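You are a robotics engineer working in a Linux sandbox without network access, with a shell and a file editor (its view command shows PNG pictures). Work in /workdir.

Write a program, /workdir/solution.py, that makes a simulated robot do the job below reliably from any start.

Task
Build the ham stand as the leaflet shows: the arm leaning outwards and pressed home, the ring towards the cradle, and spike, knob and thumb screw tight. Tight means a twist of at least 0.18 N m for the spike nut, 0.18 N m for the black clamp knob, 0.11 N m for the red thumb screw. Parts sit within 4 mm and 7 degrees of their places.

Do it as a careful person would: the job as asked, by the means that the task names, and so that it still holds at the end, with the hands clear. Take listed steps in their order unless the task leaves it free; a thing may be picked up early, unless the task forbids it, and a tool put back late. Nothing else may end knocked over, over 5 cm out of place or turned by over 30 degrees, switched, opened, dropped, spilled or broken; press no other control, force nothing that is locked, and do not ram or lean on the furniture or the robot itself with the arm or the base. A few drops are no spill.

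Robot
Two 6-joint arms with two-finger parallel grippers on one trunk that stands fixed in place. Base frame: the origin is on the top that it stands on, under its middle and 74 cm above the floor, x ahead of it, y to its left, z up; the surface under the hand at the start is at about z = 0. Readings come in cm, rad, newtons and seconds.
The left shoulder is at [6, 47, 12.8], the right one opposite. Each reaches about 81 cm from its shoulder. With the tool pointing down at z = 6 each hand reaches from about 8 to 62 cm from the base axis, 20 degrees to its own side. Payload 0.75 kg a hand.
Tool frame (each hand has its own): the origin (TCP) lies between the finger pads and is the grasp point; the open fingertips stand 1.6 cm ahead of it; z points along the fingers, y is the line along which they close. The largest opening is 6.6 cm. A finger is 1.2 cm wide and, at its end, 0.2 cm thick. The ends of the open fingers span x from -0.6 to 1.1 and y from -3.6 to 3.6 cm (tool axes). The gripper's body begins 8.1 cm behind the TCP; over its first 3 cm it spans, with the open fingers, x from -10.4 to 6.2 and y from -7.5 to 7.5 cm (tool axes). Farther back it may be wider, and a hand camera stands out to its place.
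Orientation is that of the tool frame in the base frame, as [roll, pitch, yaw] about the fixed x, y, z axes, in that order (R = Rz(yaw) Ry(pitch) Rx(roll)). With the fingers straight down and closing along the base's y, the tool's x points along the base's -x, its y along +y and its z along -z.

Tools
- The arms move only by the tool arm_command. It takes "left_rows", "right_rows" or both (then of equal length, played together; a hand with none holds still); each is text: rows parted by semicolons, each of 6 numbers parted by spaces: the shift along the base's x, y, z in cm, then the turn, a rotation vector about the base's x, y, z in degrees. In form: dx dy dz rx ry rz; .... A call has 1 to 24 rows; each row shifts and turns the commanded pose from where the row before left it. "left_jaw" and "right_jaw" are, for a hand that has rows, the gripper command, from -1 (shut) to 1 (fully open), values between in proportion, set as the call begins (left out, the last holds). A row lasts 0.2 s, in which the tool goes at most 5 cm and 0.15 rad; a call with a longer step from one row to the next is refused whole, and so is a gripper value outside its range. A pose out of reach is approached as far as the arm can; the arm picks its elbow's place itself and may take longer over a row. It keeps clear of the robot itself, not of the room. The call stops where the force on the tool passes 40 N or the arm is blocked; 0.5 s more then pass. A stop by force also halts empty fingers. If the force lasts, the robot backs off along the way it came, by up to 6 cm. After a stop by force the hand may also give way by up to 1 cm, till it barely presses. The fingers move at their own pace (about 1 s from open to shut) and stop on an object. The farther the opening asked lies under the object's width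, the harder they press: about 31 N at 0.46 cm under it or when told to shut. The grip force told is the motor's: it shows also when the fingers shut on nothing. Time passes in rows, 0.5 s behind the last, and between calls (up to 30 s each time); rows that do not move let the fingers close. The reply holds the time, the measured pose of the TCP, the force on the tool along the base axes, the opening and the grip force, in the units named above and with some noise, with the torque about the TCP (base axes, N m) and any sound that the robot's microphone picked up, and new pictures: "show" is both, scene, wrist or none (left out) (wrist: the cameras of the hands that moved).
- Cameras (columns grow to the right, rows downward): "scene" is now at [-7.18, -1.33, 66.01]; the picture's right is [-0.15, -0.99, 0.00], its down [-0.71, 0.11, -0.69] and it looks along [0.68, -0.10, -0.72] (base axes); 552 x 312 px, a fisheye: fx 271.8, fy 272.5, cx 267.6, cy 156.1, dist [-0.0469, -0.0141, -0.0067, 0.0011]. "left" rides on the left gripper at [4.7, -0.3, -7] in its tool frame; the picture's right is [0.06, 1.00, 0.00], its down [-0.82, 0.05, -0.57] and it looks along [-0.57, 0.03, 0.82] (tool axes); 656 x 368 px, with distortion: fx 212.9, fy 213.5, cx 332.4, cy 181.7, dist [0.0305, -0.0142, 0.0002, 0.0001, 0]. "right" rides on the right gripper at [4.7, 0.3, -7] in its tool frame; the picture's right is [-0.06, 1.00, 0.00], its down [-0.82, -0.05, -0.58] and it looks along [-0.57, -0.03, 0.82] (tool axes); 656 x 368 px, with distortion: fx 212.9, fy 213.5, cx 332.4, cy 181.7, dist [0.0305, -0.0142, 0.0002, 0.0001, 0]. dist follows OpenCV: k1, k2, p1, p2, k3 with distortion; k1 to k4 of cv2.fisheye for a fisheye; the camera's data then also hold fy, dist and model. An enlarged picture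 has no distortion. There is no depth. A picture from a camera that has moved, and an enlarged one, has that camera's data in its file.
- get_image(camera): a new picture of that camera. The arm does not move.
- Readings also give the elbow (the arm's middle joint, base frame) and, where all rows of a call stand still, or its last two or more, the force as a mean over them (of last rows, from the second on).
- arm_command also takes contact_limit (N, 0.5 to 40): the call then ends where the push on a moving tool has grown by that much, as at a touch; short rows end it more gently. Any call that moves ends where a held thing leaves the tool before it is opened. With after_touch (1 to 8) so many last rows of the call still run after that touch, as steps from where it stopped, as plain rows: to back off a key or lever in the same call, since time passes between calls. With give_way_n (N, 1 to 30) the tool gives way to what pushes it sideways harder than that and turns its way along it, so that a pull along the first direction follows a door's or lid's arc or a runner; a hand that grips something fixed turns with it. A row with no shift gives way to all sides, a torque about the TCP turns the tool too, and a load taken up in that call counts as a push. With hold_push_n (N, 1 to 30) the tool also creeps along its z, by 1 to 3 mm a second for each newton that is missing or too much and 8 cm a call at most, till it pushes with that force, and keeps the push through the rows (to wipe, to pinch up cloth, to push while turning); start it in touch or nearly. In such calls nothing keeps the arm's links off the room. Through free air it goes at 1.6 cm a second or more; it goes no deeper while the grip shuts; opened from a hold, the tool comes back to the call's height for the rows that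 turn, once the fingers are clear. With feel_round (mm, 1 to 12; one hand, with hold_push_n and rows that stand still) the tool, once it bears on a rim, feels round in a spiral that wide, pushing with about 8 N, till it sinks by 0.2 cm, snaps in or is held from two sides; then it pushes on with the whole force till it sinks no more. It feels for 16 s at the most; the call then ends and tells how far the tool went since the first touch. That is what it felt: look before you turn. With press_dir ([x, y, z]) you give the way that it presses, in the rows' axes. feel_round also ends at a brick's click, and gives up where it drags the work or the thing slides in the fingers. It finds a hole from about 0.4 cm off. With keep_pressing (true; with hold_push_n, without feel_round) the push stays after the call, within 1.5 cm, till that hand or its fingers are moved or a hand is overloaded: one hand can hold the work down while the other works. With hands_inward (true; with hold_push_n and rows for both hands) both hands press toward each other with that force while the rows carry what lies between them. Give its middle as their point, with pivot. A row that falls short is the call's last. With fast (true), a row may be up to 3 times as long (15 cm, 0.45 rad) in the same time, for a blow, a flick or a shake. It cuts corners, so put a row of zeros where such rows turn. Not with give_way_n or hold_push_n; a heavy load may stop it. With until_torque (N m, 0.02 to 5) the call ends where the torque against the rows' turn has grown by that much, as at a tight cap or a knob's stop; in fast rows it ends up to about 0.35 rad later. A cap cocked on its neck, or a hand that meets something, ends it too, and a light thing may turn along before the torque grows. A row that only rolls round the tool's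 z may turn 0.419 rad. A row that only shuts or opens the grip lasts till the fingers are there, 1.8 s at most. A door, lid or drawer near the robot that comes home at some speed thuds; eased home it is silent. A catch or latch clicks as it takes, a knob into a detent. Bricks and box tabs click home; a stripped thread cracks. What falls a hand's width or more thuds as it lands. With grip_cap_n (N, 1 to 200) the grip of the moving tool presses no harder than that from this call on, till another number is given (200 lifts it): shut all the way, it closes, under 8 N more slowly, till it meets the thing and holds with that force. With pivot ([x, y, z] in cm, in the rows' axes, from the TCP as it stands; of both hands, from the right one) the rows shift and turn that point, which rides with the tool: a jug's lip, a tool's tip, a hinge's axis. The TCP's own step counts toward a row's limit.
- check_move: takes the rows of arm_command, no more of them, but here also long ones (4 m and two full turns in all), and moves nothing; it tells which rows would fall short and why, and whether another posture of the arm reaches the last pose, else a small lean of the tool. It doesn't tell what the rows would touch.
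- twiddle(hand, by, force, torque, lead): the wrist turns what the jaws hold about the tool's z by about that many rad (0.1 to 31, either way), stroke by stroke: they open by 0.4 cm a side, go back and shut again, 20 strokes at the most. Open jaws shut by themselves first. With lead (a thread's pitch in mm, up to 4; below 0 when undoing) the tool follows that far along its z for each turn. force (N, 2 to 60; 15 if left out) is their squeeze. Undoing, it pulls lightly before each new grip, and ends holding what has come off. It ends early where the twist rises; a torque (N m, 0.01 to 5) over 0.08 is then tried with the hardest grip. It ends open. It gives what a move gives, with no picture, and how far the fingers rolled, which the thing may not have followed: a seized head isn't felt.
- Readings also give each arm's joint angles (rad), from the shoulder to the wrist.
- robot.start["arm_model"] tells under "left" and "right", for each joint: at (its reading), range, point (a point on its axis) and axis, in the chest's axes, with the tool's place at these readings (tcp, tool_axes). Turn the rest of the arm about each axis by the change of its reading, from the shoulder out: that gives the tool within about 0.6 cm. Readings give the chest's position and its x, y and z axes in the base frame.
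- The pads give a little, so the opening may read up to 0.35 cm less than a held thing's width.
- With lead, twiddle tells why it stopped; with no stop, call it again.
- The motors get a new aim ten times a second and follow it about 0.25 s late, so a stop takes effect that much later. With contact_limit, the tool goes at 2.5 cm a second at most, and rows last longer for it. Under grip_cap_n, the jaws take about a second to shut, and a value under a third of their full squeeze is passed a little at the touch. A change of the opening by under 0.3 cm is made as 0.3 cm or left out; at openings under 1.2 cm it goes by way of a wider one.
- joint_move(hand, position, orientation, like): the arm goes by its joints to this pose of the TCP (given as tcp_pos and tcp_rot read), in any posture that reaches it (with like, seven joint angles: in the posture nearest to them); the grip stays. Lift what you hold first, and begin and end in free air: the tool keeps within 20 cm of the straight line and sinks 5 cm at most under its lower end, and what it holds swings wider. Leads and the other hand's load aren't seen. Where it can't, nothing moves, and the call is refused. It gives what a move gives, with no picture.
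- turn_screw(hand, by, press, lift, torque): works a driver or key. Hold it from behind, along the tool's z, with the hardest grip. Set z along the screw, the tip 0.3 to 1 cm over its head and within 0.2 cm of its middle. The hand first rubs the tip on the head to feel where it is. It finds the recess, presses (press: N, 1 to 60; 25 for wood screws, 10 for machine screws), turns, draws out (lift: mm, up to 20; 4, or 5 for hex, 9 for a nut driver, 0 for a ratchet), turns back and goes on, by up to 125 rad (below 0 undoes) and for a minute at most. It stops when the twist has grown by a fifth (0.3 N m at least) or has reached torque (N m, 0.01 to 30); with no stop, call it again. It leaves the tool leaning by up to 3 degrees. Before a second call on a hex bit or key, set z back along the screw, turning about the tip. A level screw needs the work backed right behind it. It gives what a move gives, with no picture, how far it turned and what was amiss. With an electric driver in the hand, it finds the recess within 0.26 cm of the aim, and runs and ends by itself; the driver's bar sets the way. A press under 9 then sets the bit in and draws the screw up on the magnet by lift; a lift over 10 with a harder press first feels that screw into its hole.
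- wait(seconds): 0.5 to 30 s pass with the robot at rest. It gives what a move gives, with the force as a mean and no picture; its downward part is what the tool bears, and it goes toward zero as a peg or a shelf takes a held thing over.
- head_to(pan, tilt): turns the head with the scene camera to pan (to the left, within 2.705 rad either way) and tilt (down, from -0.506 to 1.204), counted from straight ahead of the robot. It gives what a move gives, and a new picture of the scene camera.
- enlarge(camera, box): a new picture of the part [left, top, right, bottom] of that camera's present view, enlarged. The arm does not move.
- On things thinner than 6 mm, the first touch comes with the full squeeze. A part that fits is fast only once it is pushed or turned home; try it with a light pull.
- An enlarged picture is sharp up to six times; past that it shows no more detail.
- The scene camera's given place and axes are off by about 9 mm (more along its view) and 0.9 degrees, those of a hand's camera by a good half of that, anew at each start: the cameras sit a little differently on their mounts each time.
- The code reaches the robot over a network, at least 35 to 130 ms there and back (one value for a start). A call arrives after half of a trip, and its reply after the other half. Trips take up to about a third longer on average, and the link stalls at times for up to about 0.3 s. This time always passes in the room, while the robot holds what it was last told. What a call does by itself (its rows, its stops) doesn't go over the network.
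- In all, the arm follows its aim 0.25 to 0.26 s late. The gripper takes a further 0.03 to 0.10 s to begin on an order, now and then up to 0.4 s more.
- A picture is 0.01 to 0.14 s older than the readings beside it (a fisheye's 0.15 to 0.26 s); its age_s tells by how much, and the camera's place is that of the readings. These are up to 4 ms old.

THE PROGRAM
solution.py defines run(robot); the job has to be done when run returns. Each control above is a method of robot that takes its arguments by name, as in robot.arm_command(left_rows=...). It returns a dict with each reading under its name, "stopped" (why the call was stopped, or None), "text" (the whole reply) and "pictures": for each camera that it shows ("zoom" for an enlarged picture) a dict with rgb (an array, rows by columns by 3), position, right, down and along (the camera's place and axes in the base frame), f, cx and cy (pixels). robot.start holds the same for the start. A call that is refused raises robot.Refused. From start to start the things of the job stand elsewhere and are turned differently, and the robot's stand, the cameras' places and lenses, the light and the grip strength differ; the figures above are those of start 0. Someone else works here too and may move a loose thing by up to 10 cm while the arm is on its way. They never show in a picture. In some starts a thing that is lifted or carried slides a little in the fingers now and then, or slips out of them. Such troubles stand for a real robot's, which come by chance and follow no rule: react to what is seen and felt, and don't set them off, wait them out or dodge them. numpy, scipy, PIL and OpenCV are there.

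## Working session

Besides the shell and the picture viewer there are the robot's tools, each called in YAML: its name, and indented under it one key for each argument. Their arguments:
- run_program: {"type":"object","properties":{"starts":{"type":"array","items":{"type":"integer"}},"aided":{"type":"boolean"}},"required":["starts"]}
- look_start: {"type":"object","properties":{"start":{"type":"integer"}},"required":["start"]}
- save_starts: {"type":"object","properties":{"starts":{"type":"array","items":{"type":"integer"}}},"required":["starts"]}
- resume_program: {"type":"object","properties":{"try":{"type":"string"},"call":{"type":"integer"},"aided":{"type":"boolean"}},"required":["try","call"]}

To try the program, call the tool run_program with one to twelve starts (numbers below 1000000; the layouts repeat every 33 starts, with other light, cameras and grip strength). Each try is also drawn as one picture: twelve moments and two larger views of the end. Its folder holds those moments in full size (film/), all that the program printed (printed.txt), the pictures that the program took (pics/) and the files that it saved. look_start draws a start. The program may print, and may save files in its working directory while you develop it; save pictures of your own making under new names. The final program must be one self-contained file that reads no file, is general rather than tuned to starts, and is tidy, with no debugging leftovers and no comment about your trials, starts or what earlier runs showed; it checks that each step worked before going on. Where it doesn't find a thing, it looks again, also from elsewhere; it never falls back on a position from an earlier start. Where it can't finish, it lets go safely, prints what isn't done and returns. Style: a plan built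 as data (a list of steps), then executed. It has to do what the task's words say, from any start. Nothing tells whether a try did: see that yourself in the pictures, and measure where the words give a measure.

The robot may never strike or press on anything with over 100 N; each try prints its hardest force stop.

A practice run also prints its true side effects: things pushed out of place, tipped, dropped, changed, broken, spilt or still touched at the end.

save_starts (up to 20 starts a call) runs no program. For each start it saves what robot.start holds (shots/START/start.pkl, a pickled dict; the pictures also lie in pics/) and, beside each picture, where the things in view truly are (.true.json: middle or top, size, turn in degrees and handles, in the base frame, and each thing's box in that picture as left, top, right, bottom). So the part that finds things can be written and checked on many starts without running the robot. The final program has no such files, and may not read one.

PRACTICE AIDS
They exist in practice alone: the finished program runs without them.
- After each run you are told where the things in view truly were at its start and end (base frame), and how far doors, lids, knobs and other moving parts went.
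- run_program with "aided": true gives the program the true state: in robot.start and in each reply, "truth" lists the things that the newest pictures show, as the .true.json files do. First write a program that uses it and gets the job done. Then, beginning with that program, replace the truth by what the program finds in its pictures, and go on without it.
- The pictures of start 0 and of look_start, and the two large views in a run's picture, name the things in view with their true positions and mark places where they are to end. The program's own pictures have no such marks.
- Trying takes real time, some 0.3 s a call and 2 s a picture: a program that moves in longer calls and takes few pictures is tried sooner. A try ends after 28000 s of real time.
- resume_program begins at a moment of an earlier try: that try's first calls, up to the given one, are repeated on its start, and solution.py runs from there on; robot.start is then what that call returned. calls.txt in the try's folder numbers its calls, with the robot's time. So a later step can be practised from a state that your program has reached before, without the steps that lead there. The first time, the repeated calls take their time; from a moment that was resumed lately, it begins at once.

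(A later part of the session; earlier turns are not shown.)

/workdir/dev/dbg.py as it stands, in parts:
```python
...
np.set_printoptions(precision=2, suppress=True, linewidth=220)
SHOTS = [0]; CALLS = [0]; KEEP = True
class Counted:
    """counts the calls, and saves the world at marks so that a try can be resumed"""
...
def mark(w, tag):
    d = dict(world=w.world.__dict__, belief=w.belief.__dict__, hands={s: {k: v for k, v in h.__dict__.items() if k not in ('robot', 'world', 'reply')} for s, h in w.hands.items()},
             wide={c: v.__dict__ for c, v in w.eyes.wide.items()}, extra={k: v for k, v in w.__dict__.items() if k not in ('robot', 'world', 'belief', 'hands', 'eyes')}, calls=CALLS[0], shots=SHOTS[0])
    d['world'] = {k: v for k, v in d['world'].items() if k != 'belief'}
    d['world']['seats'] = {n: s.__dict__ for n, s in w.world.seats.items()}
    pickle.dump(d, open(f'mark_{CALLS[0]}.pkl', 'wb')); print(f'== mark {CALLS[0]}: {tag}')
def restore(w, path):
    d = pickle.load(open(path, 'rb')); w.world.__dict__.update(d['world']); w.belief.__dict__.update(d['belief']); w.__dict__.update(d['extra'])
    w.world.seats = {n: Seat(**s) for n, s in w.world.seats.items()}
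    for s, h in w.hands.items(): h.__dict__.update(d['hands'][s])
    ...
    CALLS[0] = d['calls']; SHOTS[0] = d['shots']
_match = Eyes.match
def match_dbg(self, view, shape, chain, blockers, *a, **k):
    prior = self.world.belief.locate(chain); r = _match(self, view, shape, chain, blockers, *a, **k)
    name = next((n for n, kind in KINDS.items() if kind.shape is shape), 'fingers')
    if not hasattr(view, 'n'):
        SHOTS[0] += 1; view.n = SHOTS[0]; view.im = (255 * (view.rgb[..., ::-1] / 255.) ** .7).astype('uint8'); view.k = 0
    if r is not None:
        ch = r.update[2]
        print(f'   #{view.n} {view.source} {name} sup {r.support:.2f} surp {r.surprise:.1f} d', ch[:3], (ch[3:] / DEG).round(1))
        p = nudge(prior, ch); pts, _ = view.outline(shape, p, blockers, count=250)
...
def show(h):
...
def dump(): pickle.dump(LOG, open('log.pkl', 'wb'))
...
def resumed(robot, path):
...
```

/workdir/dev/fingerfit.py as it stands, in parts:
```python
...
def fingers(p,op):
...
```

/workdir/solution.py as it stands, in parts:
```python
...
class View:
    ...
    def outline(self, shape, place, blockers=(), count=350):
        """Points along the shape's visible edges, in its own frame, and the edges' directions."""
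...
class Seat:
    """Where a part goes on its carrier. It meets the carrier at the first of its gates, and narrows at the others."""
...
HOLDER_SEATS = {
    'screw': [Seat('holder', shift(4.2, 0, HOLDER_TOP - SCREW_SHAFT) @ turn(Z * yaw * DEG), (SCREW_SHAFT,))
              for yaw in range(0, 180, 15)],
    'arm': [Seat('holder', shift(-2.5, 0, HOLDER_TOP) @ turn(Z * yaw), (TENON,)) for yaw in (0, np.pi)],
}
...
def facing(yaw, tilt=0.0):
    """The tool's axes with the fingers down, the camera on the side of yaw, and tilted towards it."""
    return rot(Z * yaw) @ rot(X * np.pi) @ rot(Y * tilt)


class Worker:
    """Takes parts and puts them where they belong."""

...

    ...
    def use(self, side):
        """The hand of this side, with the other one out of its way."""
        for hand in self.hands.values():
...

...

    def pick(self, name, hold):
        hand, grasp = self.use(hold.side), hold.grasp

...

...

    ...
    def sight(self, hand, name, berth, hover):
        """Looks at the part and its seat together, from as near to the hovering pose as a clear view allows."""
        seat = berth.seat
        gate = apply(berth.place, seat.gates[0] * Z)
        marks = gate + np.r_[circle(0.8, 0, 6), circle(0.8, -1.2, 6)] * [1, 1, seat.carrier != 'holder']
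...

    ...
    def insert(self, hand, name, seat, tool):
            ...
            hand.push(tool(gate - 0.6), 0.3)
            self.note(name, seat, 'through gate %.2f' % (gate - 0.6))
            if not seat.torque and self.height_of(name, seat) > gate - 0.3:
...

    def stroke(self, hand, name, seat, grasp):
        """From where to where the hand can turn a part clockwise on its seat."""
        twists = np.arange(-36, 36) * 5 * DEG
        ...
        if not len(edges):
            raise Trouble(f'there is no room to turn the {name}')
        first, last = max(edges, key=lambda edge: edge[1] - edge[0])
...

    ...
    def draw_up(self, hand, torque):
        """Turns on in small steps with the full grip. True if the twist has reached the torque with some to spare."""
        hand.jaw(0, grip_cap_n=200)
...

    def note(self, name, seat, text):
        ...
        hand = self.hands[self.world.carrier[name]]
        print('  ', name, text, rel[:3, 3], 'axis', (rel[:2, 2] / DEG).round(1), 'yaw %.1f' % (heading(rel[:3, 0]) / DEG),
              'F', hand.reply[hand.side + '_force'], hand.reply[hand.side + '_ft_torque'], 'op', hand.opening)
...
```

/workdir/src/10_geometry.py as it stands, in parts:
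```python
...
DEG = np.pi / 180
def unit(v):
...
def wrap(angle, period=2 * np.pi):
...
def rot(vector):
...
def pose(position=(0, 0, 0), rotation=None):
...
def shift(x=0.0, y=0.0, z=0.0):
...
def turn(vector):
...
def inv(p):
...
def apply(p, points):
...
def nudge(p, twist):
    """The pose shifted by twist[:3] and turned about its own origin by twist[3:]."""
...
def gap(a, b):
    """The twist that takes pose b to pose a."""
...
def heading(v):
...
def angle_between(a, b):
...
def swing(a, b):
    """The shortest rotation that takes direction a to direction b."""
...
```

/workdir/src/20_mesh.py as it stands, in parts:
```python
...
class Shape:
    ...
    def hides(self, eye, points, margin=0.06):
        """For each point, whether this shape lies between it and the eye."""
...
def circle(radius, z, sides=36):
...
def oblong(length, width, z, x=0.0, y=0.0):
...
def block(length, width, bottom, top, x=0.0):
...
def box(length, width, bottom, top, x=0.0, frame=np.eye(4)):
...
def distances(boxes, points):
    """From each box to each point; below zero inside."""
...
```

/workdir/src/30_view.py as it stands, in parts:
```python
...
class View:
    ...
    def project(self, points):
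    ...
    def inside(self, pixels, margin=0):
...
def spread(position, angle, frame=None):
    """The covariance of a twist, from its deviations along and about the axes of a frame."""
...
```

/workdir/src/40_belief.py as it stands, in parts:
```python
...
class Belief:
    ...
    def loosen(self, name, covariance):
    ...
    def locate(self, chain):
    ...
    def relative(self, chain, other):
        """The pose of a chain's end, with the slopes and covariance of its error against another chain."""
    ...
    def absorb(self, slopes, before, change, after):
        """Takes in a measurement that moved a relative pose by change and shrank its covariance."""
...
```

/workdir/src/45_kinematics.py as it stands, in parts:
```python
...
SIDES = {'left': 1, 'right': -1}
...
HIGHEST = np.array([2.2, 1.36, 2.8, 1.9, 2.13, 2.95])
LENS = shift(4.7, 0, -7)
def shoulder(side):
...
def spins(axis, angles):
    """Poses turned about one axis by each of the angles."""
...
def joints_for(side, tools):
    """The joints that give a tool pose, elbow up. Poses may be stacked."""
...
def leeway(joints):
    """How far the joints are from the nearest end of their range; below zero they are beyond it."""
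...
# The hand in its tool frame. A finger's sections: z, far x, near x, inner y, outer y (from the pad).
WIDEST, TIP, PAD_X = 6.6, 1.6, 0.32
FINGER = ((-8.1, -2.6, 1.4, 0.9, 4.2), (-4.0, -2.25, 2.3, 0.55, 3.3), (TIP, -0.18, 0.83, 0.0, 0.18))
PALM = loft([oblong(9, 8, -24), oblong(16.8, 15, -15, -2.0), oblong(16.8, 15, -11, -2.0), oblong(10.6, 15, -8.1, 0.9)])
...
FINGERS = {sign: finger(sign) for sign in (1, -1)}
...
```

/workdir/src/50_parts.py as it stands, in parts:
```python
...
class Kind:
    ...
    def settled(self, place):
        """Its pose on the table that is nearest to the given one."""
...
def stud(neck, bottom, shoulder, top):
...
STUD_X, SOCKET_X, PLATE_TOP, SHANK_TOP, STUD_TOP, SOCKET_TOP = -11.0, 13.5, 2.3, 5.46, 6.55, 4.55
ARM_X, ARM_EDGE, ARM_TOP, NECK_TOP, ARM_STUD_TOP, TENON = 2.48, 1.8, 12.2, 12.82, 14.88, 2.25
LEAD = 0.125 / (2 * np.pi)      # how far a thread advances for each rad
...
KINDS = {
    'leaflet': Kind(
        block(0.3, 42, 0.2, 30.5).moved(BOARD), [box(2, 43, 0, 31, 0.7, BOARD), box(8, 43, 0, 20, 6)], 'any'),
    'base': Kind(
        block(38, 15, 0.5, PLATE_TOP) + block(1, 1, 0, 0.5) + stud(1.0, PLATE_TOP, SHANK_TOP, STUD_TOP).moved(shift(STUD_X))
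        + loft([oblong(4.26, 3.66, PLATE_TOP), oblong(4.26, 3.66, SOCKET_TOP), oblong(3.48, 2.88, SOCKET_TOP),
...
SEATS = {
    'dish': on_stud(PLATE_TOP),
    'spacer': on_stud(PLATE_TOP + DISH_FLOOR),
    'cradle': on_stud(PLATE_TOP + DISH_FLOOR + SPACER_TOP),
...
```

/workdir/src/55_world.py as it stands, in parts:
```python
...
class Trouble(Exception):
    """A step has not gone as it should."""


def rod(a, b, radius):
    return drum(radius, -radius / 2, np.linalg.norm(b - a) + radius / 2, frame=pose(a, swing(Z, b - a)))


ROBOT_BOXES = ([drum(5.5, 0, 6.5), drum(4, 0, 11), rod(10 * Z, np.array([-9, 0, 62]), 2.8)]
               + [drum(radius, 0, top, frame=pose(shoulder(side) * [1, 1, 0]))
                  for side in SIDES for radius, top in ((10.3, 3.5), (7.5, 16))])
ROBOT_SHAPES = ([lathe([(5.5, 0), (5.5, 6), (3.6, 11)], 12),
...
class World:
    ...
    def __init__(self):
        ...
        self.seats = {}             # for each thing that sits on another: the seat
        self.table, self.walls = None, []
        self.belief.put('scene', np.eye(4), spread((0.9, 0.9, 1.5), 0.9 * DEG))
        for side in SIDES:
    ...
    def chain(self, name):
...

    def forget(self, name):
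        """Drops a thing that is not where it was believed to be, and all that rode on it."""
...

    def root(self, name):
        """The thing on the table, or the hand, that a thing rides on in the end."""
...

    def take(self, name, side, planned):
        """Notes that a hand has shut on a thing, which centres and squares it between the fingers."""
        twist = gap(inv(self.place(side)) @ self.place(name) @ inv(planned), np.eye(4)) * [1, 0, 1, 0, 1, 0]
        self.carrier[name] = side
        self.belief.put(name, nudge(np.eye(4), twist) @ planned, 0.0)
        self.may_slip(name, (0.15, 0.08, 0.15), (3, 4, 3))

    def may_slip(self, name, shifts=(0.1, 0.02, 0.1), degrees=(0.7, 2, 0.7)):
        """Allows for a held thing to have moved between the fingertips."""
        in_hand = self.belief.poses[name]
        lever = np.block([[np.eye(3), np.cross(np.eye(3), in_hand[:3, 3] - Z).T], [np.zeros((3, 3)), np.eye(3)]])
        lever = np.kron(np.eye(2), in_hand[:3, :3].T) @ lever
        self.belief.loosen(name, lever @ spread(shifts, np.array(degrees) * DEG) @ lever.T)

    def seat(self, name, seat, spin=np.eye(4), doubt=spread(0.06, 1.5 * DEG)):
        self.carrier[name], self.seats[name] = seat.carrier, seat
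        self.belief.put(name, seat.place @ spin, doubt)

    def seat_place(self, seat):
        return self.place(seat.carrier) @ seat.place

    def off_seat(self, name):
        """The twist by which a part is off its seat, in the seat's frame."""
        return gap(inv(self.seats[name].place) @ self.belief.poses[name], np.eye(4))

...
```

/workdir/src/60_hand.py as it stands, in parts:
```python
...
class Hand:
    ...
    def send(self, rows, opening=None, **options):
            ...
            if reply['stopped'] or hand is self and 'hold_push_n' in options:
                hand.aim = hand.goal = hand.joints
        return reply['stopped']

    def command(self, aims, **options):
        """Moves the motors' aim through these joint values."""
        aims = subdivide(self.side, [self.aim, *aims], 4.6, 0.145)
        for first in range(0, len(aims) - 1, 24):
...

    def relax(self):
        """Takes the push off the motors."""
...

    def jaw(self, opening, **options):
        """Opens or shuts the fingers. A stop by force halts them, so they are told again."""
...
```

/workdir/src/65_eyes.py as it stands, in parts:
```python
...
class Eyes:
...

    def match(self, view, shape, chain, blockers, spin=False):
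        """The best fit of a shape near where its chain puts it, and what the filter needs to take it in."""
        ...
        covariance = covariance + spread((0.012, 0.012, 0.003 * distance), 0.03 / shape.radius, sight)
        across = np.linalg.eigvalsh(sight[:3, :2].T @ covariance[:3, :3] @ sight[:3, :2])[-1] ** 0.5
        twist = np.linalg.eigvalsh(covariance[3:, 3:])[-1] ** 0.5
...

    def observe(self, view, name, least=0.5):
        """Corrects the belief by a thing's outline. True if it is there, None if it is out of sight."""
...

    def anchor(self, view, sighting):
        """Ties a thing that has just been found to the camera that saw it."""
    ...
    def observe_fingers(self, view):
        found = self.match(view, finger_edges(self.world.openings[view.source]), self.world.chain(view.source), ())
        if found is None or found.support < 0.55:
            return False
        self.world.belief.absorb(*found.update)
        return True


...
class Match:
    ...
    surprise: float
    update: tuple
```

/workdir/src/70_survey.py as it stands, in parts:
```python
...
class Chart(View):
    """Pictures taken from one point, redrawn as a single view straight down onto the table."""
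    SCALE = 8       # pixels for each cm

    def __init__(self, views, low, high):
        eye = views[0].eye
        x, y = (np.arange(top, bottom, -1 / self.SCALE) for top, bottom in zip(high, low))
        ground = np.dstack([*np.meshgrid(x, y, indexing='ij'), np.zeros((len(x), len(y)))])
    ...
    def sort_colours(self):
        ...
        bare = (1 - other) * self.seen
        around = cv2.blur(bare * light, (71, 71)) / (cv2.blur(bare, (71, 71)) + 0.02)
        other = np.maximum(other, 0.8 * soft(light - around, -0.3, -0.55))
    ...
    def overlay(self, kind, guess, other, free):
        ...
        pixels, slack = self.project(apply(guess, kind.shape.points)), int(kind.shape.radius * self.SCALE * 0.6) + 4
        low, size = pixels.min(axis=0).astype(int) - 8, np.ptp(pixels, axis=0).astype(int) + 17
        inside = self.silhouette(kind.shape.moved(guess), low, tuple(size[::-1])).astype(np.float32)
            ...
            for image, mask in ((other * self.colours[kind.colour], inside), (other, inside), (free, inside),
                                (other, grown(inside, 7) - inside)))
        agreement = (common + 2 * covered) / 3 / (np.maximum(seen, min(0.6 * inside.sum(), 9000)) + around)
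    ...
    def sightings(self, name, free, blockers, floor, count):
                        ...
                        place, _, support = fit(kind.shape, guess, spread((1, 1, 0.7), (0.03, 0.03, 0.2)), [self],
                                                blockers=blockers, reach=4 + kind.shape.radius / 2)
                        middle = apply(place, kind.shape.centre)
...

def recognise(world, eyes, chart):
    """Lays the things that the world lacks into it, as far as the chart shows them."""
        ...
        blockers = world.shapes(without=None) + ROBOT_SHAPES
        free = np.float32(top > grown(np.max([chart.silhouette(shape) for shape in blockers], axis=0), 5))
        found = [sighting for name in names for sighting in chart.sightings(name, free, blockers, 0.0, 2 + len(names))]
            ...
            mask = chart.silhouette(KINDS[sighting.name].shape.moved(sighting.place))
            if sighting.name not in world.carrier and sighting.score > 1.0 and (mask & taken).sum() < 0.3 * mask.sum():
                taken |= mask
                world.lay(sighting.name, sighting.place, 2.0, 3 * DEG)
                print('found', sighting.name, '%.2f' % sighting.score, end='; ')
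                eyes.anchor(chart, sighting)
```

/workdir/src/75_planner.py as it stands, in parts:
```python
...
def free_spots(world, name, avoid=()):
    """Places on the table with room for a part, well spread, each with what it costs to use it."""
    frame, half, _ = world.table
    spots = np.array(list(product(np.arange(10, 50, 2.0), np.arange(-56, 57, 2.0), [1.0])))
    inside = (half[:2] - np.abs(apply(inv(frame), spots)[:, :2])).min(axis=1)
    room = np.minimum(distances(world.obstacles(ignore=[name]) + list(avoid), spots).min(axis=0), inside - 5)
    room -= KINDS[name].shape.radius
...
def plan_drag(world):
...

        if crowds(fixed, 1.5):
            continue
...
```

```bash
cd /workdir; python - <<'E'
p='src/45_kinematics.py';s=open(p).read()
s=s.replace("WIDEST, TIP, PAD_X = 6.6, 1.6, 0.32","WIDEST, TIP, PAD_X = 6.6, 1.6, 0.2").replace("(TIP, -0.18, 0.83, 0.0, 0.18))","(TIP, -0.55, 0.9, 0.0, 0.2))")
open(p,'w').write(s)

p='src/75_planner.py';s=open(p).read()
s=s.replace("""    frame, half, _ = world.table
    spots =""","""    spots =""").replace("""    inside = (half[:2] - np.abs(apply(inv(frame), spots)[:, :2])).min(axis=1)
""","").replace("inside - 5)","world.inland(spots) - 5)")
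s=s.replace("        if crowds(fixed, 1.5):","        if crowds(fixed, 1.5) or world.inland(swept[-1]).min() < 2:")
open(p,'w').write(s)

p='src/55_world.py';s=open(p).read()
s=s.replace('''    """A step has not gone as it should."""
''','''    """A step has not gone as it should."""


class Lost(Trouble):
    """A thing is not where it was believed to be."""

    def __init__(self, name):
        super().__init__(f'the {name} is not where it should be')
        self.name = name
''')
s=s.replace("""        self.table, self.walls = None, []
""","""        self.last_seen = {}         # for each thing that has been lost: where it was
        self.table, self.walls = None, []
""")
a=s.index("    def forget(self");b=s.index("    def root(self")
s=s[:a]+'''    def inland(self, points):
        """How far points are from the table's edge."""
        frame, half, _ = self.table
        return (half[:2] - np.abs(apply(inv(frame), points)[:, :2])).min(axis=1)

    def middle(self, name):
        return apply(self.place(name), KINDS[name].shape.centre)

    def forget(self, name):
        """Drops a thing that is not where it was believed to be."""
        if name in self.carrier:
            self.last_seen[name] = self.middle(name)
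            del self.carrier[name]
            self.seats.pop(name, None)

'''+s[b:]
a=s.index("    def take(self");b=s.index("    def seat(self")
s=s[:a]+'''    def take(self, name, side, planned):
        """Notes that a hand has shut on a thing, which centres and squares it between the fingers."""
        twist = gap(inv(self.place(side)) @ self.place(name) @ inv(planned), np.eye(4)) * [1, 0, 1, 0, 1, 0]
        self.seats.pop(name, None)
        self.carrier[name] = side
        self.belief.put(name, nudge(np.eye(4), twist) @ planned, 0.0)
        self.belief.loosen(name, self.slip(name, (0.15, 0.08, 0.15), (3, 4, 3)))

    def slip(self, name, shifts=(0.1, 0.02, 0.1), degrees=(0.7, 2, 0.7)):
        """The covariance of a held thing's moves between the fingertips."""
        in_hand = self.belief.poses[name]
        lever = np.block([[np.eye(3), np.cross(np.eye(3), in_hand[:3, 3] - Z).T], [np.zeros((3, 3)), np.eye(3)]])
        lever = np.kron(np.eye(2), in_hand[:3, :3].T) @ lever
        return lever @ spread(shifts, np.array(degrees) * DEG) @ lever.T

    def mishap(self, name):
        """The covariance of what a slip, a knock or a jam may have done to a thing."""
        if self.carrier[name] in SIDES:
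            return self.slip(name, (0.5, 0.05, 0.5), (4, 12, 4))
        if name in self.seats:
            return spread((0.15, 0.15, 0.8), np.array([6, 6, 12]) * DEG)
        return spread((0.8, 0.8, 0.03), np.array([1, 1, 40 / (1 + KINDS[name].shape.radius / 2)]) * DEG, inv(self.place(name)))

'''+s[b:]
open(p,'w').write(s)

p='src/60_hand.py';s=open(p).read()
s=s.replace('''                hand.aim = hand.goal = hand.joints
        return reply''','''                hand.aim = hand.goal = hand.joints
        held = self.world.held_by(self.side)
        if held and 'left the tool' in (reply['stopped'] or ''):
            self.world.forget(held)
            raise Lost(held)
        return reply''')
a=s.index("    def relax(self)");b=s.index("    def jaw(self")
s=s[:a]+s[b:]
open(p,'w').write(s)

p='src/65_eyes.py';s=open(p).read()
a=s.index("    def match(self");b=s.index("        across = np.linalg")
s=s[:a]+'''    def match(self, view, shape, chain, blockers, doubt=np.zeros((6, 6))):
        """The best fit of a shape near where its chain puts it, and what the filter needs to take it in."""
        self.aimed(view)
        prior, slopes, covariance = self.world.belief.relative(chain, self.chain(view))
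        middle, axes = apply(prior, shape.centre), np.kron(np.eye(2), prior[:3, :3])
        distance = np.linalg.norm(middle - view.eye)
        sight = pose(rotation=swing(Z, middle - view.eye))
        covariance = covariance + axes @ doubt @ axes.T + spread(
            (0.012, 0.012, distance * (0.003 + 0.02 / shape.radius)), 0.03 / shape.radius, sight)
'''+s[b:]
a=s.index("    def observe(self");b=s.index("    def anchor(self")
s=s[:a]+'''    def observe(self, view, name, wary=False):
        """Corrects the belief by a thing's outline; if wary, it also tries whether the thing has been moved.

        Returns how it found the thing: 'there', 'moved', 'gone' or 'hidden'."""
        world = self.world
        question = (view, KINDS[name].shape, world.chain(name), world.shapes(without=name))
        found, verdict = self.match(*question), 'there'
        if found is None:
            return 'hidden'
        if wary:
            other = self.match(*question, world.mishap(name))
            if other.sound and (other.score > found.score + 0.06 or not found.sound):
                world.belief.loosen(name, world.mishap(name))
                found, verdict = other, 'moved'
        if not found.sound:
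            return 'gone'
        world.belief.absorb(*found.update)
        return verdict

'''+s[b:]
s=s.replace('''        if found is None or found.support < 0.55:
            return False
        self.world.belief.absorb(*found.update)
        return True
''','''        if found is not None and found.support > 0.55:
            self.world.belief.absorb(*found.update)
''')
s=s.replace('''    update: tuple
''','''    update: tuple

    @property
    def sound(self):
        return self.support > 0.45 and self.surprise < 6
''')
open(p,'w').write(s)

p='src/70_survey.py';s=open(p).read()
s=s.replace('''    SCALE = 8       # pixels for each cm

    def __init__(self, views, low, high):
        eye = views[0].eye
''','''
    def __init__(self, views, low, high, scale=8):
        eye, self.scale = views[0].eye, scale       # pixels for each cm
''').replace("self.SCALE","self.scale").replace("-1 / self.scale","-1 / scale")
s=s.replace("around = cv2.blur(bare * light, (71, 71)) / (cv2.blur(bare, (71, 71)) + 0.02)","around = cv2.blur(bare * light, (9 * self.scale,) * 2) / (cv2.blur(bare, (9 * self.scale,) * 2) + 0.02)")
s=s.replace("width = max(kind.shape.radius * self.scale / 2, 6)","width = kind.shape.radius * self.scale / 2")
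s=s.replace("low, size = pixels.min(axis=0).astype(int) - 8, np.ptp(pixels, axis=0).astype(int) + 17","low, size = pixels.min(axis=0).astype(int) - self.scale, np.ptp(pixels, axis=0).astype(int) + 2 * self.scale + 1")
s=s.replace("grown(inside, 7)","grown(inside, self.scale - 1)").replace("9000))","140 * self.scale ** 2))").replace("reach=4 + kind.shape.radius / 2)","reach=self.scale / 2 + kind.shape.radius / 2)")
s=s.replace("axis=0), 5))","axis=0), int(0.6 * chart.scale)))")
s=s.replace("def recognise(world, eyes, chart):","def recognise(world, eyes, chart, refuted=()):")
s=s.replace("""            if sighting.name not in world.carrier and sighting.score > 1.0 and (mask & taken).sum() < 0.3 * mask.sum():
""","""            doubted = any(name == sighting.name and np.linalg.norm(point - sighting.place[:3, 3]) < 4 for name, point in refuted)
            if (sighting.name not in world.carrier and sighting.score > 0.95 and not doubted
                    and (mask & taken).sum() < 0.3 * mask.sum()):
""")
s=s.replace("""                print('found', sighting.name, '%.2f' % sighting.score, end='; ')
""","")
open(p,'w').write(s)
E
cat > src/80_skills.py <<'E'


# ---------------------------------------------------------------- looking about

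def facing(yaw, tilt=0.0):
    """The tool's axes with the fingers down, the camera on the side of yaw, and tilted towards it."""
    return rot(Z * yaw) @ rot(X * np.pi) @ rot(Y * tilt)


class Looker:
    """Keeps the world up to date by the cameras of the head and the hands."""

    def __init__(self, robot):
        self.world, self.hands, self.parked = World(), {}, set()
        self.belief = self.world.belief
        for side in SIDES:
            self.hands[side] = Hand(robot, self.world, side, self.hands)
        self.eyes = Eyes(robot, self.world, self.hands)
        self.random = np.random.default_rng(0)
        self.refuted = []       # things with places where they seemed to be, but were not

    def park(self, keep=None):
        for side, hand in self.hands.items():
            if side != keep and side not in self.parked:
                hand.travel(pose((24, 50 * SIDES[side], 32), facing(np.pi)), margin=3)
                self.parked.add(side)

    def use(self, side):
        """The hand of this side, with the other one out of its way."""
        self.park(keep=side)
        self.parked.discard(side)
        return self.hands[side]

    def look_at(self, hand, name, border=1.0):
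        """Makes sure of a thing. True if it has not moved."""
        view = self.eyes.shoot(hand.side, apply(self.world.place(name), KINDS[name].cloud), border)
        verdict = self.eyes.observe(view, name, wary=True)
        if verdict == 'gone':
            raise Lost(name)
        return verdict != 'moved'

    def look_from(self, side, target, distance, scatter):
        """Brings a hand's camera this far from a point, from a direction chosen by chance. False if it cannot."""
        space = self.hands[side].space()
        for attempt in range(600):
            lean = np.r_[self.random.normal(0, scatter + attempt / 1500, 2), 0]
            axes = rot(lean) @ facing(self.random.uniform(0, 2 * np.pi), 0.3)
            tool = pose(target - axes @ (LENS[:3, 3] + distance * unit(Z - 0.45 * X)), axes)
            joints = joints_for(side, tool)
            if leeway(joints) > 0.1 and space.room(joints) > 2.9:
                self.use(side).travel(tool, WIDEST, margin=3)
                return True
        return False

    def missing(self):
        return [name for name in KINDS if name not in self.world.carrier and (name != 'leaflet' or not self.world.seats)]

    def scan_from_head(self):
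        self.park()
        tiles = [np.array(list(product((x, x + 42), (y, y + 50), (0,)))) for x in (-8, 30) for y in (-73, -25, 23)]
        chart = Chart([self.eyes.shoot('scene')] + [self.eyes.shoot('scene', tile, 0) for tile in tiles], (-18, -90), (86, 82))
        if self.world.table is None:
            self.world.stand_at(chart.table_top())
        recognise(self.world, self.eyes, chart, self.refuted)

    def scan_from_hand(self, point, half, distance):
        """Searches a square of the table with the nearer hand's camera."""
        target = np.r_[point[:2], 0]
        side = min(SIDES, key=lambda side: np.linalg.norm(shoulder(side) - target))
        if self.look_from(side, target, distance, 0.1):
            view = self.eyes.shoot(side, np.array(oblong(2 * half, 2 * half, 0, *target[:2])), 0)
            recognise(self.world, self.eyes, Chart([view], target[:2] - half, target[:2] + half, 200 // half))

    def find(self, name):
        """Looks for a thing where it was last seen, then from the head, then all over the table from the hands."""
        last = self.world.last_seen.pop(name, None)
        if last is not None:
            self.scan_from_hand(last, 14, 27)
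            if name not in self.world.carrier:
                self.refuted.append((name, last))
        if name not in self.world.carrier:
            self.scan_from_head()
        for point in product((8, 32, 54), (-16, 16, -48, 48)):
            if name not in self.world.carrier:
                self.scan_from_hand(point, 22, 32)
        if name not in self.world.carrier:
            self.refuted.clear()
            raise Trouble(f'the {name} is nowhere to be seen')

    def survey(self):
        for side in SIDES:
            self.eyes.observe_fingers(self.eyes.wide[side])
        self.eyes.turn_head(0.0, 1.05)
        self.scan_from_head()
        if 'base' not in self.world.carrier:
            self.find('base')

    def calibrate(self, side):
        """Learns the arm's errors from how the base and the fingers look in several postures."""
        good = 0
        for _ in range(8):
            target = apply(self.world.place('base'), [self.random.uniform(-12, 12), 0, PLATE_TOP])
            if self.look_from(side, target, self.random.uniform(22, 28), 0.35):
                view = self.eyes.shoot(side)
                good += self.eyes.observe(view, 'base', wary=good > 1) in ('there', 'moved')
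                if good < 3:
                    self.eyes.observe_fingers(view)
                if good == 4:
                    return
        raise Lost('base')

    def find_all(self):
        for name in KINDS:
            if name not in self.world.carrier and name != 'leaflet':
                self.find(name)
E
cat > src/85_worker.py <<'E'


# ---------------------------------------------------------------- handling

class Worker(Looker):
    """Takes parts and puts them where they belong."""

    def shut_on(self, name, hold, holding=()):
        """Brings the open fingers round a thing and shuts them. The hand's true grasp is returned."""
        hand, grasp = self.use(hold.side), hold.grasp

        def tool(back=0.0):
            return self.world.place(name) @ hold.spin @ grasp.tool @ shift(z=-back)

        hand.travel(tool(STAND_OFF), grasp.opening)
        aim = tool()
        self.look_at(hand, name, 2.5)
        if np.linalg.norm(gap(tool(), aim) * [1, 1, 1, 8, 8, 8]) > 3:
            raise Trouble(f'the {name} lies otherwise than planned')
        hand.slide(tool(2.1))
        hand.settle(tool(2.1), within=0.15)
        self.look_at(hand, name)
        hand.slide(tool(0.5))
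        hand.settle(tool(0.5), tries=3)
        hand.push(tool())
        hand.jaw(0, grip_cap_n=200)
        if not -0.5 < hand.opening - grasp.width < 0.35:
            hand.jaw(grasp.opening)
            hand.slide(hand.tool @ shift(z=-STAND_OFF))
            self.belief.loosen(name, 0.25 * self.world.mishap(name))
            raise Trouble(f'the fingers did not get hold of the {name}')
        return hand

    def pick(self, name, hold):
        hand = self.shut_on(name, hold)
        self.world.take(name, hand.side, inv(hold.spin @ hold.grasp.tool))
        hand.slide(shift(z=hold.berth.rise) @ hand.tool)
        self.look_at(hand, name)

    def put(self, name, hold):
        hand, berth, seat = self.use(hold.side), hold.berth, hold.berth.seat

        def tool(height, twist=0.0):
            place = self.world.seat_place(seat) if seat else berth.place
            return shift(z=height) @ place @ turn(Z * twist) @ hold.spin @ inv(self.belief.poses[name])

        if seat is None:
            hand.travel(tool(berth.rise))
            self.belief.loosen(name, self.world.slip(name))
            if not self.look_at(hand, name):
                return
            hand.slide(tool(0.35))
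            hand.settle(tool(0.35), self.world.place(name)[:3, 3], 0.15, 3)
            hand.push(tool(-0.12))
        else:
            if seat.torque:
                first, last = self.stroke(hand, name, hold.grasp)
                hold.spin = turn(Z * first)
            if not self.sight(hand, name, berth, tool(berth.rise)):
                return
            self.insert(hand, name, seat, tool)
            if seat.torque:
                height = self.height_of(name, seat) - 0.4
                hand.drive(hand.joints_to(np.array([tool(height + LEAD * twist, twist)
                                                    for twist in np.linspace(0, last - first, 12)])))
        self.let_go(hand, name, hold)

    def sight(self, hand, name, berth, hover):
        """Looks at the part and its seat together, from as near to the hovering pose as a clear view allows.

        True if the part has not slid in the fingers."""
        seat, world, wide = berth.seat, self.world, self.eyes.wide[hand.side]
        gate = apply(berth.place, (seat.gates[0] - (name == 'arm') * TENON - (name == 'screw') * 0) * Z)
        marks = gate + np.r_[circle(0.8, 0, 6), circle(0.8, -1.2, 6)] * [1, 1, seat.carrier != 'holder']
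        blockers = [shape.moved(shift(y=sign * hand.opening / 2)) for sign, shape in FINGERS.items()]
        blockers.append(KINDS[name].shape.moved(self.belief.poses[name]))
        space, best = hand.space(), (-np.inf, hover)
        wide.camera = self.belief.locate(wide.mount)
        for x, y, z in product(range(-8, 9), range(-6, 7, 2), (0.3, 2)):
            tool = shift(*(hover[:3, :2] @ [x, y] * [1, 1, 0] + z * Z)) @ hover
            local = apply(inv(tool), marks)
            hidden = np.any([shape.hides(wide.eye, local) for shape in blockers] + [~wide.inside(wide.project(local), 12)], axis=0)
            merit = -12 * hidden.mean() - np.linalg.norm([x, y, z]) / 2
            if merit > best[0]:
                joints = joints_for(hand.side, tool)
                if leeway(joints) > 0 and space.room(joints) > 0.7:
                    best = merit, tool
        hand.travel(best[1])
        self.belief.loosen(name, world.slip(name))
        view = self.eyes.shoot(hand.side, np.r_[apply(world.place(name), KINDS[name].cloud), marks, marks - 2 * Z])
        verdict = self.eyes.observe(view, name, wary=True)
        if verdict == 'gone':
            raise Lost(name)
        for other in [other for other in world.carrier if other != name and world.root(other) == world.root(seat.carrier)]:
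            if self.eyes.observe(view, other, wary=other == 'holder') == 'gone' and other == 'holder':
                raise Lost(other)
        return verdict != 'moved'

    def height_of(self, name, seat):
        return (inv(self.world.seat_place(seat)) @ self.world.place(name))[2, 3]

    def insert(self, hand, name, seat, tool):
        """Lowers a part through the gates of its seat, and feels round for the way where it catches."""
        hand.slide(tool(seat.gates[0] + 0.8))
        if name == 'arm':
            view = self.eyes.shoot('scene', self.world.place(name)[None, :3, 3], 9)
            for other in (seat.carrier, name):
                self.eyes.observe(view, other)
        for gate in seat.gates:
            if self.height_of(name, seat) < gate - 0.3:
                continue
            hand.slide(tool(gate + 0.35))
            hand.settle(tool(gate + 0.35), self.world.place(name)[:3, 3], (0.06, 0.06, 0.15), 4)
            hand.push(tool(gate - 0.6), 0.3)
            self.note(name, seat, 'through gate %.2f' % gate)
            for _ in range(0 if seat.torque else 2):
                if self.height_of(name, seat) > gate - 0.28:
                    hand.send(np.zeros((3, 6)), hold_push_n=6, feel_round=3, press_dir=[0, 0, -1])
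                    self.note(name, seat, 'felt')
            if self.height_of(name, seat) > gate - (0.1 if seat.torque else 0.25):
                self.withdraw(hand, name, seat)
        if not seat.torque:
            hand.push(tool(-0.2), 0.8)
            self.note(name, seat, 'down')
            if self.height_of(name, seat) > (0.8 if name == 'arm' else 1.6 if name == 'washer' else 0.3):
                self.withdraw(hand, name, seat)

    def withdraw(self, hand, name, seat):
        hand.slide(shift(z=seat.gates[0] + 1.2 - self.height_of(name, seat)) @ hand.tool)
        self.belief.loosen(name, 0.1 * self.world.mishap(name))
        self.belief.loosen(hand.side + ' play', spread(0.15, 0))
        raise Trouble(f'the {name} does not go onto the {seat.carrier}')

    def let_go(self, hand, name, hold):
        world, seat, place = self.world, hold.berth.seat, self.world.place(name)
        hand.jaw(min(WIDEST, hand.opening + 1.5))
        if seat and (seat.torque or name == 'arm'):
            world.seat(name, seat, inv(world.seat_place(seat)) @ place, spread(0.1, 2 * DEG))
        elif seat:
            world.seat(name, seat, hold.spin, spread((0.08, 0.08, 0.06), np.array([1.5, 1.5, 3]) * DEG))
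        else:
            world.lay(name, KINDS[name].settled(place), 0.15, 2 * DEG)
        hand.tally()
        hand.slide(hand.tool @ shift(z=-STAND_OFF))
        if seat and seat.carrier == 'arm':
            world.may_sag()
            if name != 'ring':
                self.look_at(hand, 'ring', 2)
        self.look_at(hand, name, 2)

    def is_on(self, name):
        """Whether a part is on its seat as well as it can be before it is pressed home or clamped."""
        seat = SEATS[name]
        if self.world.seats.get(name) is not seat:
            return False
        place, kind = inv(seat.place) @ self.belief.poses[name], KINDS[name]
        tilt, yaw = angle_between(place[:3, 2], Z), abs(wrap(heading(place[:3, 0]), 2 * np.pi / kind.turns))
        if seat.torque:
            return place[2, 3] < seat.gates[0] - 0.1 and tilt < 6 * DEG
        if seat.carrier == 'arm':
            return place[2, 3] < 1.5 and tilt < 42 * DEG and yaw < 12 * DEG
        return place[2, 3] < (0.8 if name == 'arm' else 0.3) and tilt < 6 * DEG and (kind.round or yaw < 7 * DEG)

    def bring(self, name, goals, done, avoid=()):
        """Takes a part, by as many grasps as it needs, to one of the goals."""
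        for _ in range(14):
            if name not in self.world.carrier:
                self.find(name)
            if done():
                return
            holds = plan_holds(self.world, name, goals(), avoid)
            if self.world.carrier[name] in SIDES:
                self.put(name, holds[1])
            else:
                self.pick(name, holds[0])
        raise Trouble(f'the {name} does not stay where it is put')

    def fit(self, name):
        """Puts a part on its seat, and first any earlier one that has come off."""
        for part in list(SEATS)[:list(SEATS).index(name) + 1]:
            if part == name or part not in self.world.seats:
                self.bring(part, lambda: [seat_berth(self.world, SEATS[part])], lambda: self.is_on(part))

    def set_aside(self, name, avoid):
        """Puts a part down on the table, clear of these boxes."""
        def clear():
            return (self.world.carrier[name] is None
                    and distances(avoid, apply(self.world.place(name), KINDS[name].cloud)).min() > 0)

        def berths():
            return table_berths(self.world, name, [KINDS[name].settled(self.world.place(name))[2, :3]], avoid)

        self.bring(name, berths, clear, avoid)

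    def draw_base(self):
        """Slides the base, if need be, to where the hands can turn the nut, the knob and the screw from above."""
        world = self.world
        for _ in range(5):
            if spare_reach(world.place('base')).min() > 1.0:
                return
            drag = plan_drag(world)
            for name in drag.in_the_way:
                self.set_aside(name, [box(44, 21, 0, 3, frame=place) for place in drag.path])
            hand = self.shut_on('base', drag.hold)
            start, grip = hand.tool, inv(drag.path[0]) @ hand.tool
            hand.drive(hand.joints_to(shift(z=0.25) @ drag.path[1:] @ grip)[:0] if False else
                       subdivide(hand.side, hand.joints_to(shift(z=0.25) @ drag.path @ grip), 0.8, 0.1))
            moved = hand.tool @ inv(start) @ world.place('base')
            hand.command([hand.joints])
            hand.jaw(drag.hold.grasp.opening)
            hand.aim = hand.goal = hand.joints
            world.lay('base', KINDS['base'].settled(moved), 0.4, 0.0)
            turning = np.r_[np.cross(drag.handle, Z), Z] * 6 * DEG
            self.belief.loosen('base', np.outer(turning, turning))
            hand.slide(hand.tool @ shift(z=-STAND_OFF))
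            for _ in range(2):
                if self.look_from(hand.side, world.middle('base'), 28, 0.25):
                    self.look_at(hand, 'base')
        raise Trouble('the base does not come within reach')

    def press(self, name):
        """Presses the arm home with the fingertips astride its stud."""
        self.fit(name)
        berth = Berth(self.world.place(name))
        holds = Regrasps(self.world, name, berth, [berth], [], PRESSES).solve()[1]
        if not holds:
            raise Trouble(f'no hand can press on the {name}')
        hand, grasp = self.use(holds[0].side), holds[0].grasp

        def tool(height):
            return shift(z=height) @ self.world.place(name) @ grasp.tool

        hand.travel(tool(STAND_OFF), grasp.opening)
        self.look_at(hand, name)
        hand.slide(tool(0.7))
        hand.settle(tool(0.7))
        hand.push(tool(-0.1))
        for force in (15, 28):
            hand.send(np.zeros((8, 6)), hold_push_n=force, press_dir=[0, 0, -1])
        hand.slide(tool(STAND_OFF))
        self.world.seat(name, SEATS[name])
        self.look_at(hand, name)
        if self.height_of(name, SEATS[name]) > 0.2:
            raise Trouble(f'the {name} is not home')

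    def stroke(self, hand, name, grasp):
        """From where to where the hand can turn a part clockwise on its seat."""
        world, twists = self.world, np.arange(-36, 36) * 5 * DEG
        joints = joints_for(hand.side, world.seat_place(SEATS[name]) @ spins(Z, twists) @ grasp.tool)
        order = np.argsort(joints[:, 5])
        boxes = world.obstacles(hand.side, [name])
        if 'ring' in world.seats:
            boxes += [(world.seat_place(SEATS['ring']) @ frame, *sizes) for frame, *sizes in KINDS['ring'].boxes]
        space = Space(hand.side, boxes, grasp.width + 0.9)
        free = [leeway(q) > 0.03 and space.room(q) > 0.1 for q in joints[order]]
        edges = np.flatnonzero(np.diff(np.r_[0, free, 0])).reshape(-1, 2)
        if not len(edges):
            raise Trouble(f'there is no room to turn the {name}')
        first, last = max(edges, key=lambda edge: edge[1] - edge[0])
        return twists[order[first]], twists[order[first]] - (last - first - 1) * 5 * DEG

    def tighten(self, name):
        """Screws a part down with a light grip, stroke by stroke, then draws it up."""
        self.fit(name)
        world, seat, kind = self.world, SEATS[name], KINDS[name]
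        berth = Berth(world.place(name), seat)
        holds = Regrasps(world, name, berth, [berth], []).solve()[1]
        if not holds:
            raise Trouble(f'no hand can turn the {name}')
        hand, grasp = self.use(holds[0].side), holds[0].grasp
        first, last = self.stroke(hand, name, grasp)
        opening, period = grasp.width + 0.9, 1e-3 if kind.round else 2 * np.pi / kind.turns

        def tool(twist, lift=0.0):
            return world.seat_place(seat) @ shift(z=self.height_of(name, seat) + lift) @ turn(Z * twist) @ grasp.tool

        def arc(start, end, lead=0.0):
            return hand.joints_to(np.array([tool(twist, lead * (twist - start))
                                            for twist in np.linspace(start, end, 2 + int(abs(end - start) / 0.3))[1:]]))

        def twist_now():
            yaw = heading((inv(world.seat_place(seat)) @ hand.tool @ inv(grasp.tool))[:3, 0])
            return (first + last) / 2 + wrap(yaw - (first + last) / 2)

        def grip_twist():
            return first - (first + 0.1 - heading(self.belief.poses[name][:3, 0])) % period + 0.1 * (not kind.round)

        hand.travel(tool(grip_twist(), STAND_OFF), opening)
        self.look_at(hand, name)
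        hand.slide(tool(grip_twist(), 0.5))
        turned, unseen, tight = 0.0, 0.0, False
        for _ in range(80):
            start = grip_twist()
            hand.settle(tool(start), tries=3)
            hand.jaw(0, grip_cap_n=12)
            op = hand.opening
            stopped = hand.drive(arc(start, last, LEAD), until_torque=0.1)
            tight = (stopped or hand.twist() > 0.1) and self.draw_up(hand, seat.torque)
            angle = start - twist_now()
            print('  stroke %.2f' % angle, 'h %.2f' % self.height_of(name, seat), 'T %.2f' % hand.twist(), 'op', op, hand.opening, tight)
            hand.jaw(opening, grip_cap_n=200)
            hand.tally()
            self.belief.poses[name] = self.belief.poses[name] @ shift(z=-LEAD * angle) @ turn(-Z * angle)
            self.belief.loosen(name, spread((0, 0, 0.5 * LEAD * angle), (0, 0, 0.03)))
            turned, unseen = turned + angle, unseen + angle
            if tight or turned * LEAD > seat.gates[0] + 0.5:
                break
            hand.follow(arc(twist_now(), grip_twist()))
            if unseen > 12 or stopped:
                unseen = 0.0
                self.look_at(hand, name)
        hand.slide(shift(z=STAND_OFF) @ hand.tool)
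        if tight and seat.carrier == 'arm':
            for other in ('ring', 'washer'):
                world.seat(other, SEATS[other])
            self.look_at(hand, 'ring')
        self.belief.loosen(name, spread((0, 0, 0.1), 0))
        self.look_at(hand, name)
        print(name, world.off_seat(name) / np.repeat([1, DEG], 3))
        if not tight or self.height_of(name, seat) > 0.3:
            raise Trouble(f'the {name} is not tight on its seat')

    def draw_up(self, hand, torque):
        """Turns on in small steps with the full grip. True if the twist has reached the torque with some to spare."""
        hand.jaw(0, grip_cap_n=200)
        twists = [0.0]
        while len(twists) < 24 and hand.joints[5] < HIGHEST[5] + 0.08:
            hand.command([hand.aim + (0.035 if twists[-1] < 0.1 else 0.02) * np.eye(6)[5]])
            twists.append(hand.twist())
            if np.mean(twists[-2:]) > 1.5 * torque + 0.04 or len(twists) > 8 and max(twists) < 0.08:
                break
        print('   twists', np.round(twists, 2))
        return np.mean(twists[-2:]) > 1.2 * torque + 0.04

    def note(self, name, seat, text):
        rel = inv(self.world.place(seat.carrier) @ seat.place) @ self.world.place(name)
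        hand = self.hands[self.world.carrier[name]]
        print('  ', name, text, rel[:3, 3], 'axis', (rel[:2, 2] / DEG).round(1), 'yaw %.1f' % (heading(rel[:3, 0]) / DEG),
              'F', hand.reply[hand.side + '_force'], 'op', hand.opening)

    def empty_hands(self):
        """Lowers whatever the fingers may still hold onto a free part of the table, and opens them."""
        for side, hand in self.hands.items():
            name = self.world.held_by(side)
            if name:
                if hand.opening > min(grasp.width for grasp in KINDS[name].grasps) - 0.6:
                    self.set_down(self.use(side), name)
                self.world.forget(name)
                hand.jaw(WIDEST)
                hand.slide(hand.tool @ shift(z=-STAND_OFF))

    def set_down(self, hand, name):
        """Lowers a thing whose pose in the fingers is in doubt till it, or the hand, touches the table."""
        space, tool = hand.space(), hand.tool
        height = tool[2, 3] - apply(tool, space.points)[:, 2].min()
        for spot, _ in free_spots(self.world, name):
            over = pose(np.r_[spot, height + 3], tool[:3, :3])
            joints = joints_for(hand.side, np.array([over, shift(z=-3) @ over]))
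            if leeway(joints).min() > 0 and space.room(joints[0]) > 2.5:
                hand.travel(over)
                hand.push(shift(z=-2.5) @ over)
                hand.push(shift(z=-5) @ over, contact_limit=8)
                return

    def recover(self, trouble):
        if isinstance(trouble, Lost):
            if self.world.carrier.get(trouble.name) in SIDES:
                self.empty_hands()
            elif trouble.name not in self.world.carrier.values():
                self.world.forget(trouble.name)
        for name in ('base', 'holder'):
            if name not in self.world.carrier and name in self.world.last_seen:
                self.find(name)

    def inspect(self):
        """With the hands clear, makes sure that every part is in its place."""
        self.park()
        for names in (list(SEATS)[:4], list(SEATS)[4:]):
            view = self.eyes.shoot('scene', np.array([self.world.middle(name) for name in names]), 7)
            for name in names:
                verdict = self.eyes.observe(view, name)
                print('inspect', name, verdict, self.world.off_seat(name) / np.repeat([1, DEG], 3))
E
cat > src/90_plan.py <<'E'


# ---------------------------------------------------------------- the job

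PLAN = [
    ('survey',),
    ('calibrate', 'left'),
    ('calibrate', 'right'),
    ('find_all',),
    ('draw_base',),
    ('fit', 'dish'),
    ('fit', 'spacer'),
    ('fit', 'cradle'),
    ('fit', 'nut'),
    ('tighten', 'nut'),
    ('fit', 'arm'),
    ('press', 'arm'),
    ('fit', 'ring'),
    ('fit', 'washer'),
    ('fit', 'knob'),
    ('tighten', 'knob'),
    ('fit', 'screw'),
    ('tighten', 'screw'),
    ('inspect',),
]
ATTEMPTS = 7


def carry_out(worker, step, troubles):
    """Tries a step till it has worked. Returns what stood in its way at the last, if it has not."""
    trouble = None
    for _ in range(ATTEMPTS):
        try:
            if trouble:
                worker.recover(trouble)
            getattr(worker, step[0])(*step[1:])
            return None
        except troubles as error:
            trouble = error
            print(f"{' '.join(step)}: {trouble}")
    return trouble


def run(robot):
    worker, troubles = Worker(robot), (Trouble, robot.Refused, np.linalg.LinAlgError)
    for index, step in enumerate(PLAN):
        if carry_out(worker, step, troubles):
            for last in ('empty_hands', 'park'):
                carry_out(worker, (last,), troubles)
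            print('Not done:', ', '.join(' '.join(step) for step in PLAN[index:]))
            return
    print('The ham stand is built.')
E
python - <<'E'
p='/workdir/src/85_worker.py';s=open(p).read()
s=s.replace("""            hand.drive(hand.joints_to(shift(z=0.25) @ drag.path[1:] @ grip)[:0] if False else
                       subdivide(hand.side, hand.joints_to(shift(z=0.25) @ drag.path @ grip), 0.8, 0.1))""","""            hand.drive(subdivide(hand.side, hand.joints_to(shift(z=0.25) @ drag.path @ grip), 0.8, 0.1))""")
s=s.replace("(seat.gates[0] - (name == 'arm') * TENON - (name == 'screw') * 0) * Z","(seat.gates[0] + KINDS[name].shape.points[:, 2].min()) * Z")
s=s.replace('''name, hold, holding=()):
        """Brings the open fingers round a thing and shuts them. The hand's true grasp is returned."""''','''name, hold):
        """Brings the open fingers round a thing and shuts them. Returns the hand."""''')
open(p,'w').write(s)
p='/workdir/src/80_skills.py';s=open(p).read()
a=s.index("    def missing(self)");b=s.index("    def scan_from_head")
s=s[:a]+s[b:]
open(p,'w').write(s)
E
mv src/80_skills.py src/80_looker.py
```

```text
(no output)
```

```bash
cd /workdir; python - <<'E'
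p='dev/dbg.py';s=open(p).read()
s=s.replace("if k not in ('robot', 'world', 'reply')}","if k not in ('robot', 'world', 'reply', 'pair')}")
s=s.replace("""    d['world']['seats'] = {n: s.__dict__ for n, s in w.world.seats.items()}
""","""    d['world']['seats'] = {n: -1 if s is SEATS[n] else [t is s for t in HOLDER_SEATS[n]].index(True) for n, s in w.world.seats.items()}; d['step'] = STEP[0]
""").replace("{n: Seat(**s) for n, s in w.world.seats.items()}","{n: SEATS[n] if s < 0 else HOLDER_SEATS[n][s] for n, s in w.world.seats.items()}; STEP[0] = d['step']")
s=s.replace("SHOTS = [0];","STEP = [0]; SHOTS = [0];")
s=s.replace("name = next((n for n, kind in KINDS.items() if kind.shape is shape), 'fingers')","name = next((n for n, kind in KINDS.items() if kind.shape is shape), 'fingers')\n    if a and r is not None and r.score < LAST[0] + 0.03: return r\n    LAST[0] = -1 if r is None else r.score")
s=s.replace("_match = Eyes.match","LAST = [0]; _match = Eyes.match").replace("{view.source} {name} sup","{view.source} {name}{\" WARY\" * len(a)} sup")
s=s.replace("print(f'== mark {CALLS[0]}: {tag}')","print(f'== mark {CALLS[0]}: {tag}', flush=True)")
s+='''
_plan = plan_holds
def plan_holds(world, name, goals, avoid=()):
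    t = time.process_time(); H = _plan(world, name, goals, avoid)
    print(name, 'plan', ' '.join(show(h) for h in H[world.carrier[name] in SIDES:]), '%.0fs' % (time.process_time() - t)); return H
_drag = plan_drag
def plan_drag(world):
    d = _drag(world); print('drag', spare_reach(d.path[0]), d.handle[0], gap(d.path[-1], d.path[0]), show(d.hold), d.in_the_way); return d
_recognise = recognise
def recognise(world, eyes, chart, refuted=()):
    had = set(world.carrier); SHOTS[0] += 1
    pickle.dump(dict(chart=chart.__dict__, world={k: v for k, v in world.__dict__.items() if k not in ('belief', 'seats')}, belief=world.belief.__dict__), open(f'chart{SHOTS[0]:03d}.pkl', 'wb'))
    _recognise(world, eyes, chart, refuted); im = chart.rgb[..., ::-1].copy(); eyes.aimed(chart)
    for n in world.carrier:
        p = world.place(n); pts, _ = chart.outline(KINDS[n].shape, p, count=300)
        for a in chart.project(apply(p, pts)): cv2.circle(im, (int(a[0] * 16), int(a[1] * 16)), 10, (255, 255, 0) if n in had else (255, 0, 255), -1, cv2.LINE_AA, 4)
    cv2.imwrite(f'v{SHOTS[0]:03d}.jpg', im)
    print(f'   #{SHOTS[0]} chart', chart.source, *[f'{n}{world.middle(n).round(1)}' for n in world.carrier if n not in had], 'MISSING', [n for n in KINDS if n not in world.carrier])
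_anchor = Eyes.anchor
def anchor_dbg(self, view, s): print('%s %.2f;' % (s.name, s.score), end=' '); _anchor(self, view, s)
Eyes.anchor = anchor_dbg
for _n in ('pick', 'let_go'):
    def _wrapped(self, *a, _f=getattr(Worker, _n), _n=_n):
        r = _f(self, *a); mark(self, _n + ' ' + [x for x in a if isinstance(x, str)][0]); return r
    setattr(Worker, _n, _wrapped)
import traceback
def run(robot):
    w = resumed(robot, RESUME) if RESUME else Worker(Counted(robot)); notes = []; t0 = time.time()
    _recover = w.recover
    def recover(t): notes.append(f'{CALLS[0]}:{t}'[:90]); _recover(t)
    w.recover = recover
    try:
        for STEP[0] in range(STEP[0], len(PLAN)):
            step = PLAN[STEP[0]]
            if STEP[0] or RESUME: mark(w, 'begin ' + ' '.join(step))
            t = carry_out(w, step, (Trouble, robot.Refused))
            if t: notes.append(f'GAVE UP at {step}: {t}'); break
            if step == UNTIL: break
    except Exception:
        traceback.print_exc(); print(traceback.format_exc()); notes.append('CRASH ' + traceback.format_exc()[-300:])
    dump(); print('.' * 1700); print('calls', CALLS[0], 'real %.0f s' % (time.time() - t0), *notes, sep=' | ')
'''
open(p,'w').write(s)
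E
cat > dev/build.sh <<'E'
#!/bin/bash
# usage: build.sh [RESUME 'RUN/mark_N' or ''] [UNTIL python tuple]   (development build)   |   build.sh final
cd /workdir
if [ "$1" = final ]; then cat src/*.py > solution.py
else cat src/*.py dev/dbg.py > solution.py; echo "RESUME = '$1'; UNTIL = ${2:-None}" >> solution.py; fi
python -m py_compile solution.py && wc -l solution.py; rm -rf __pycache__
E
dev/build.sh
```

```text
2235 solution.py
```

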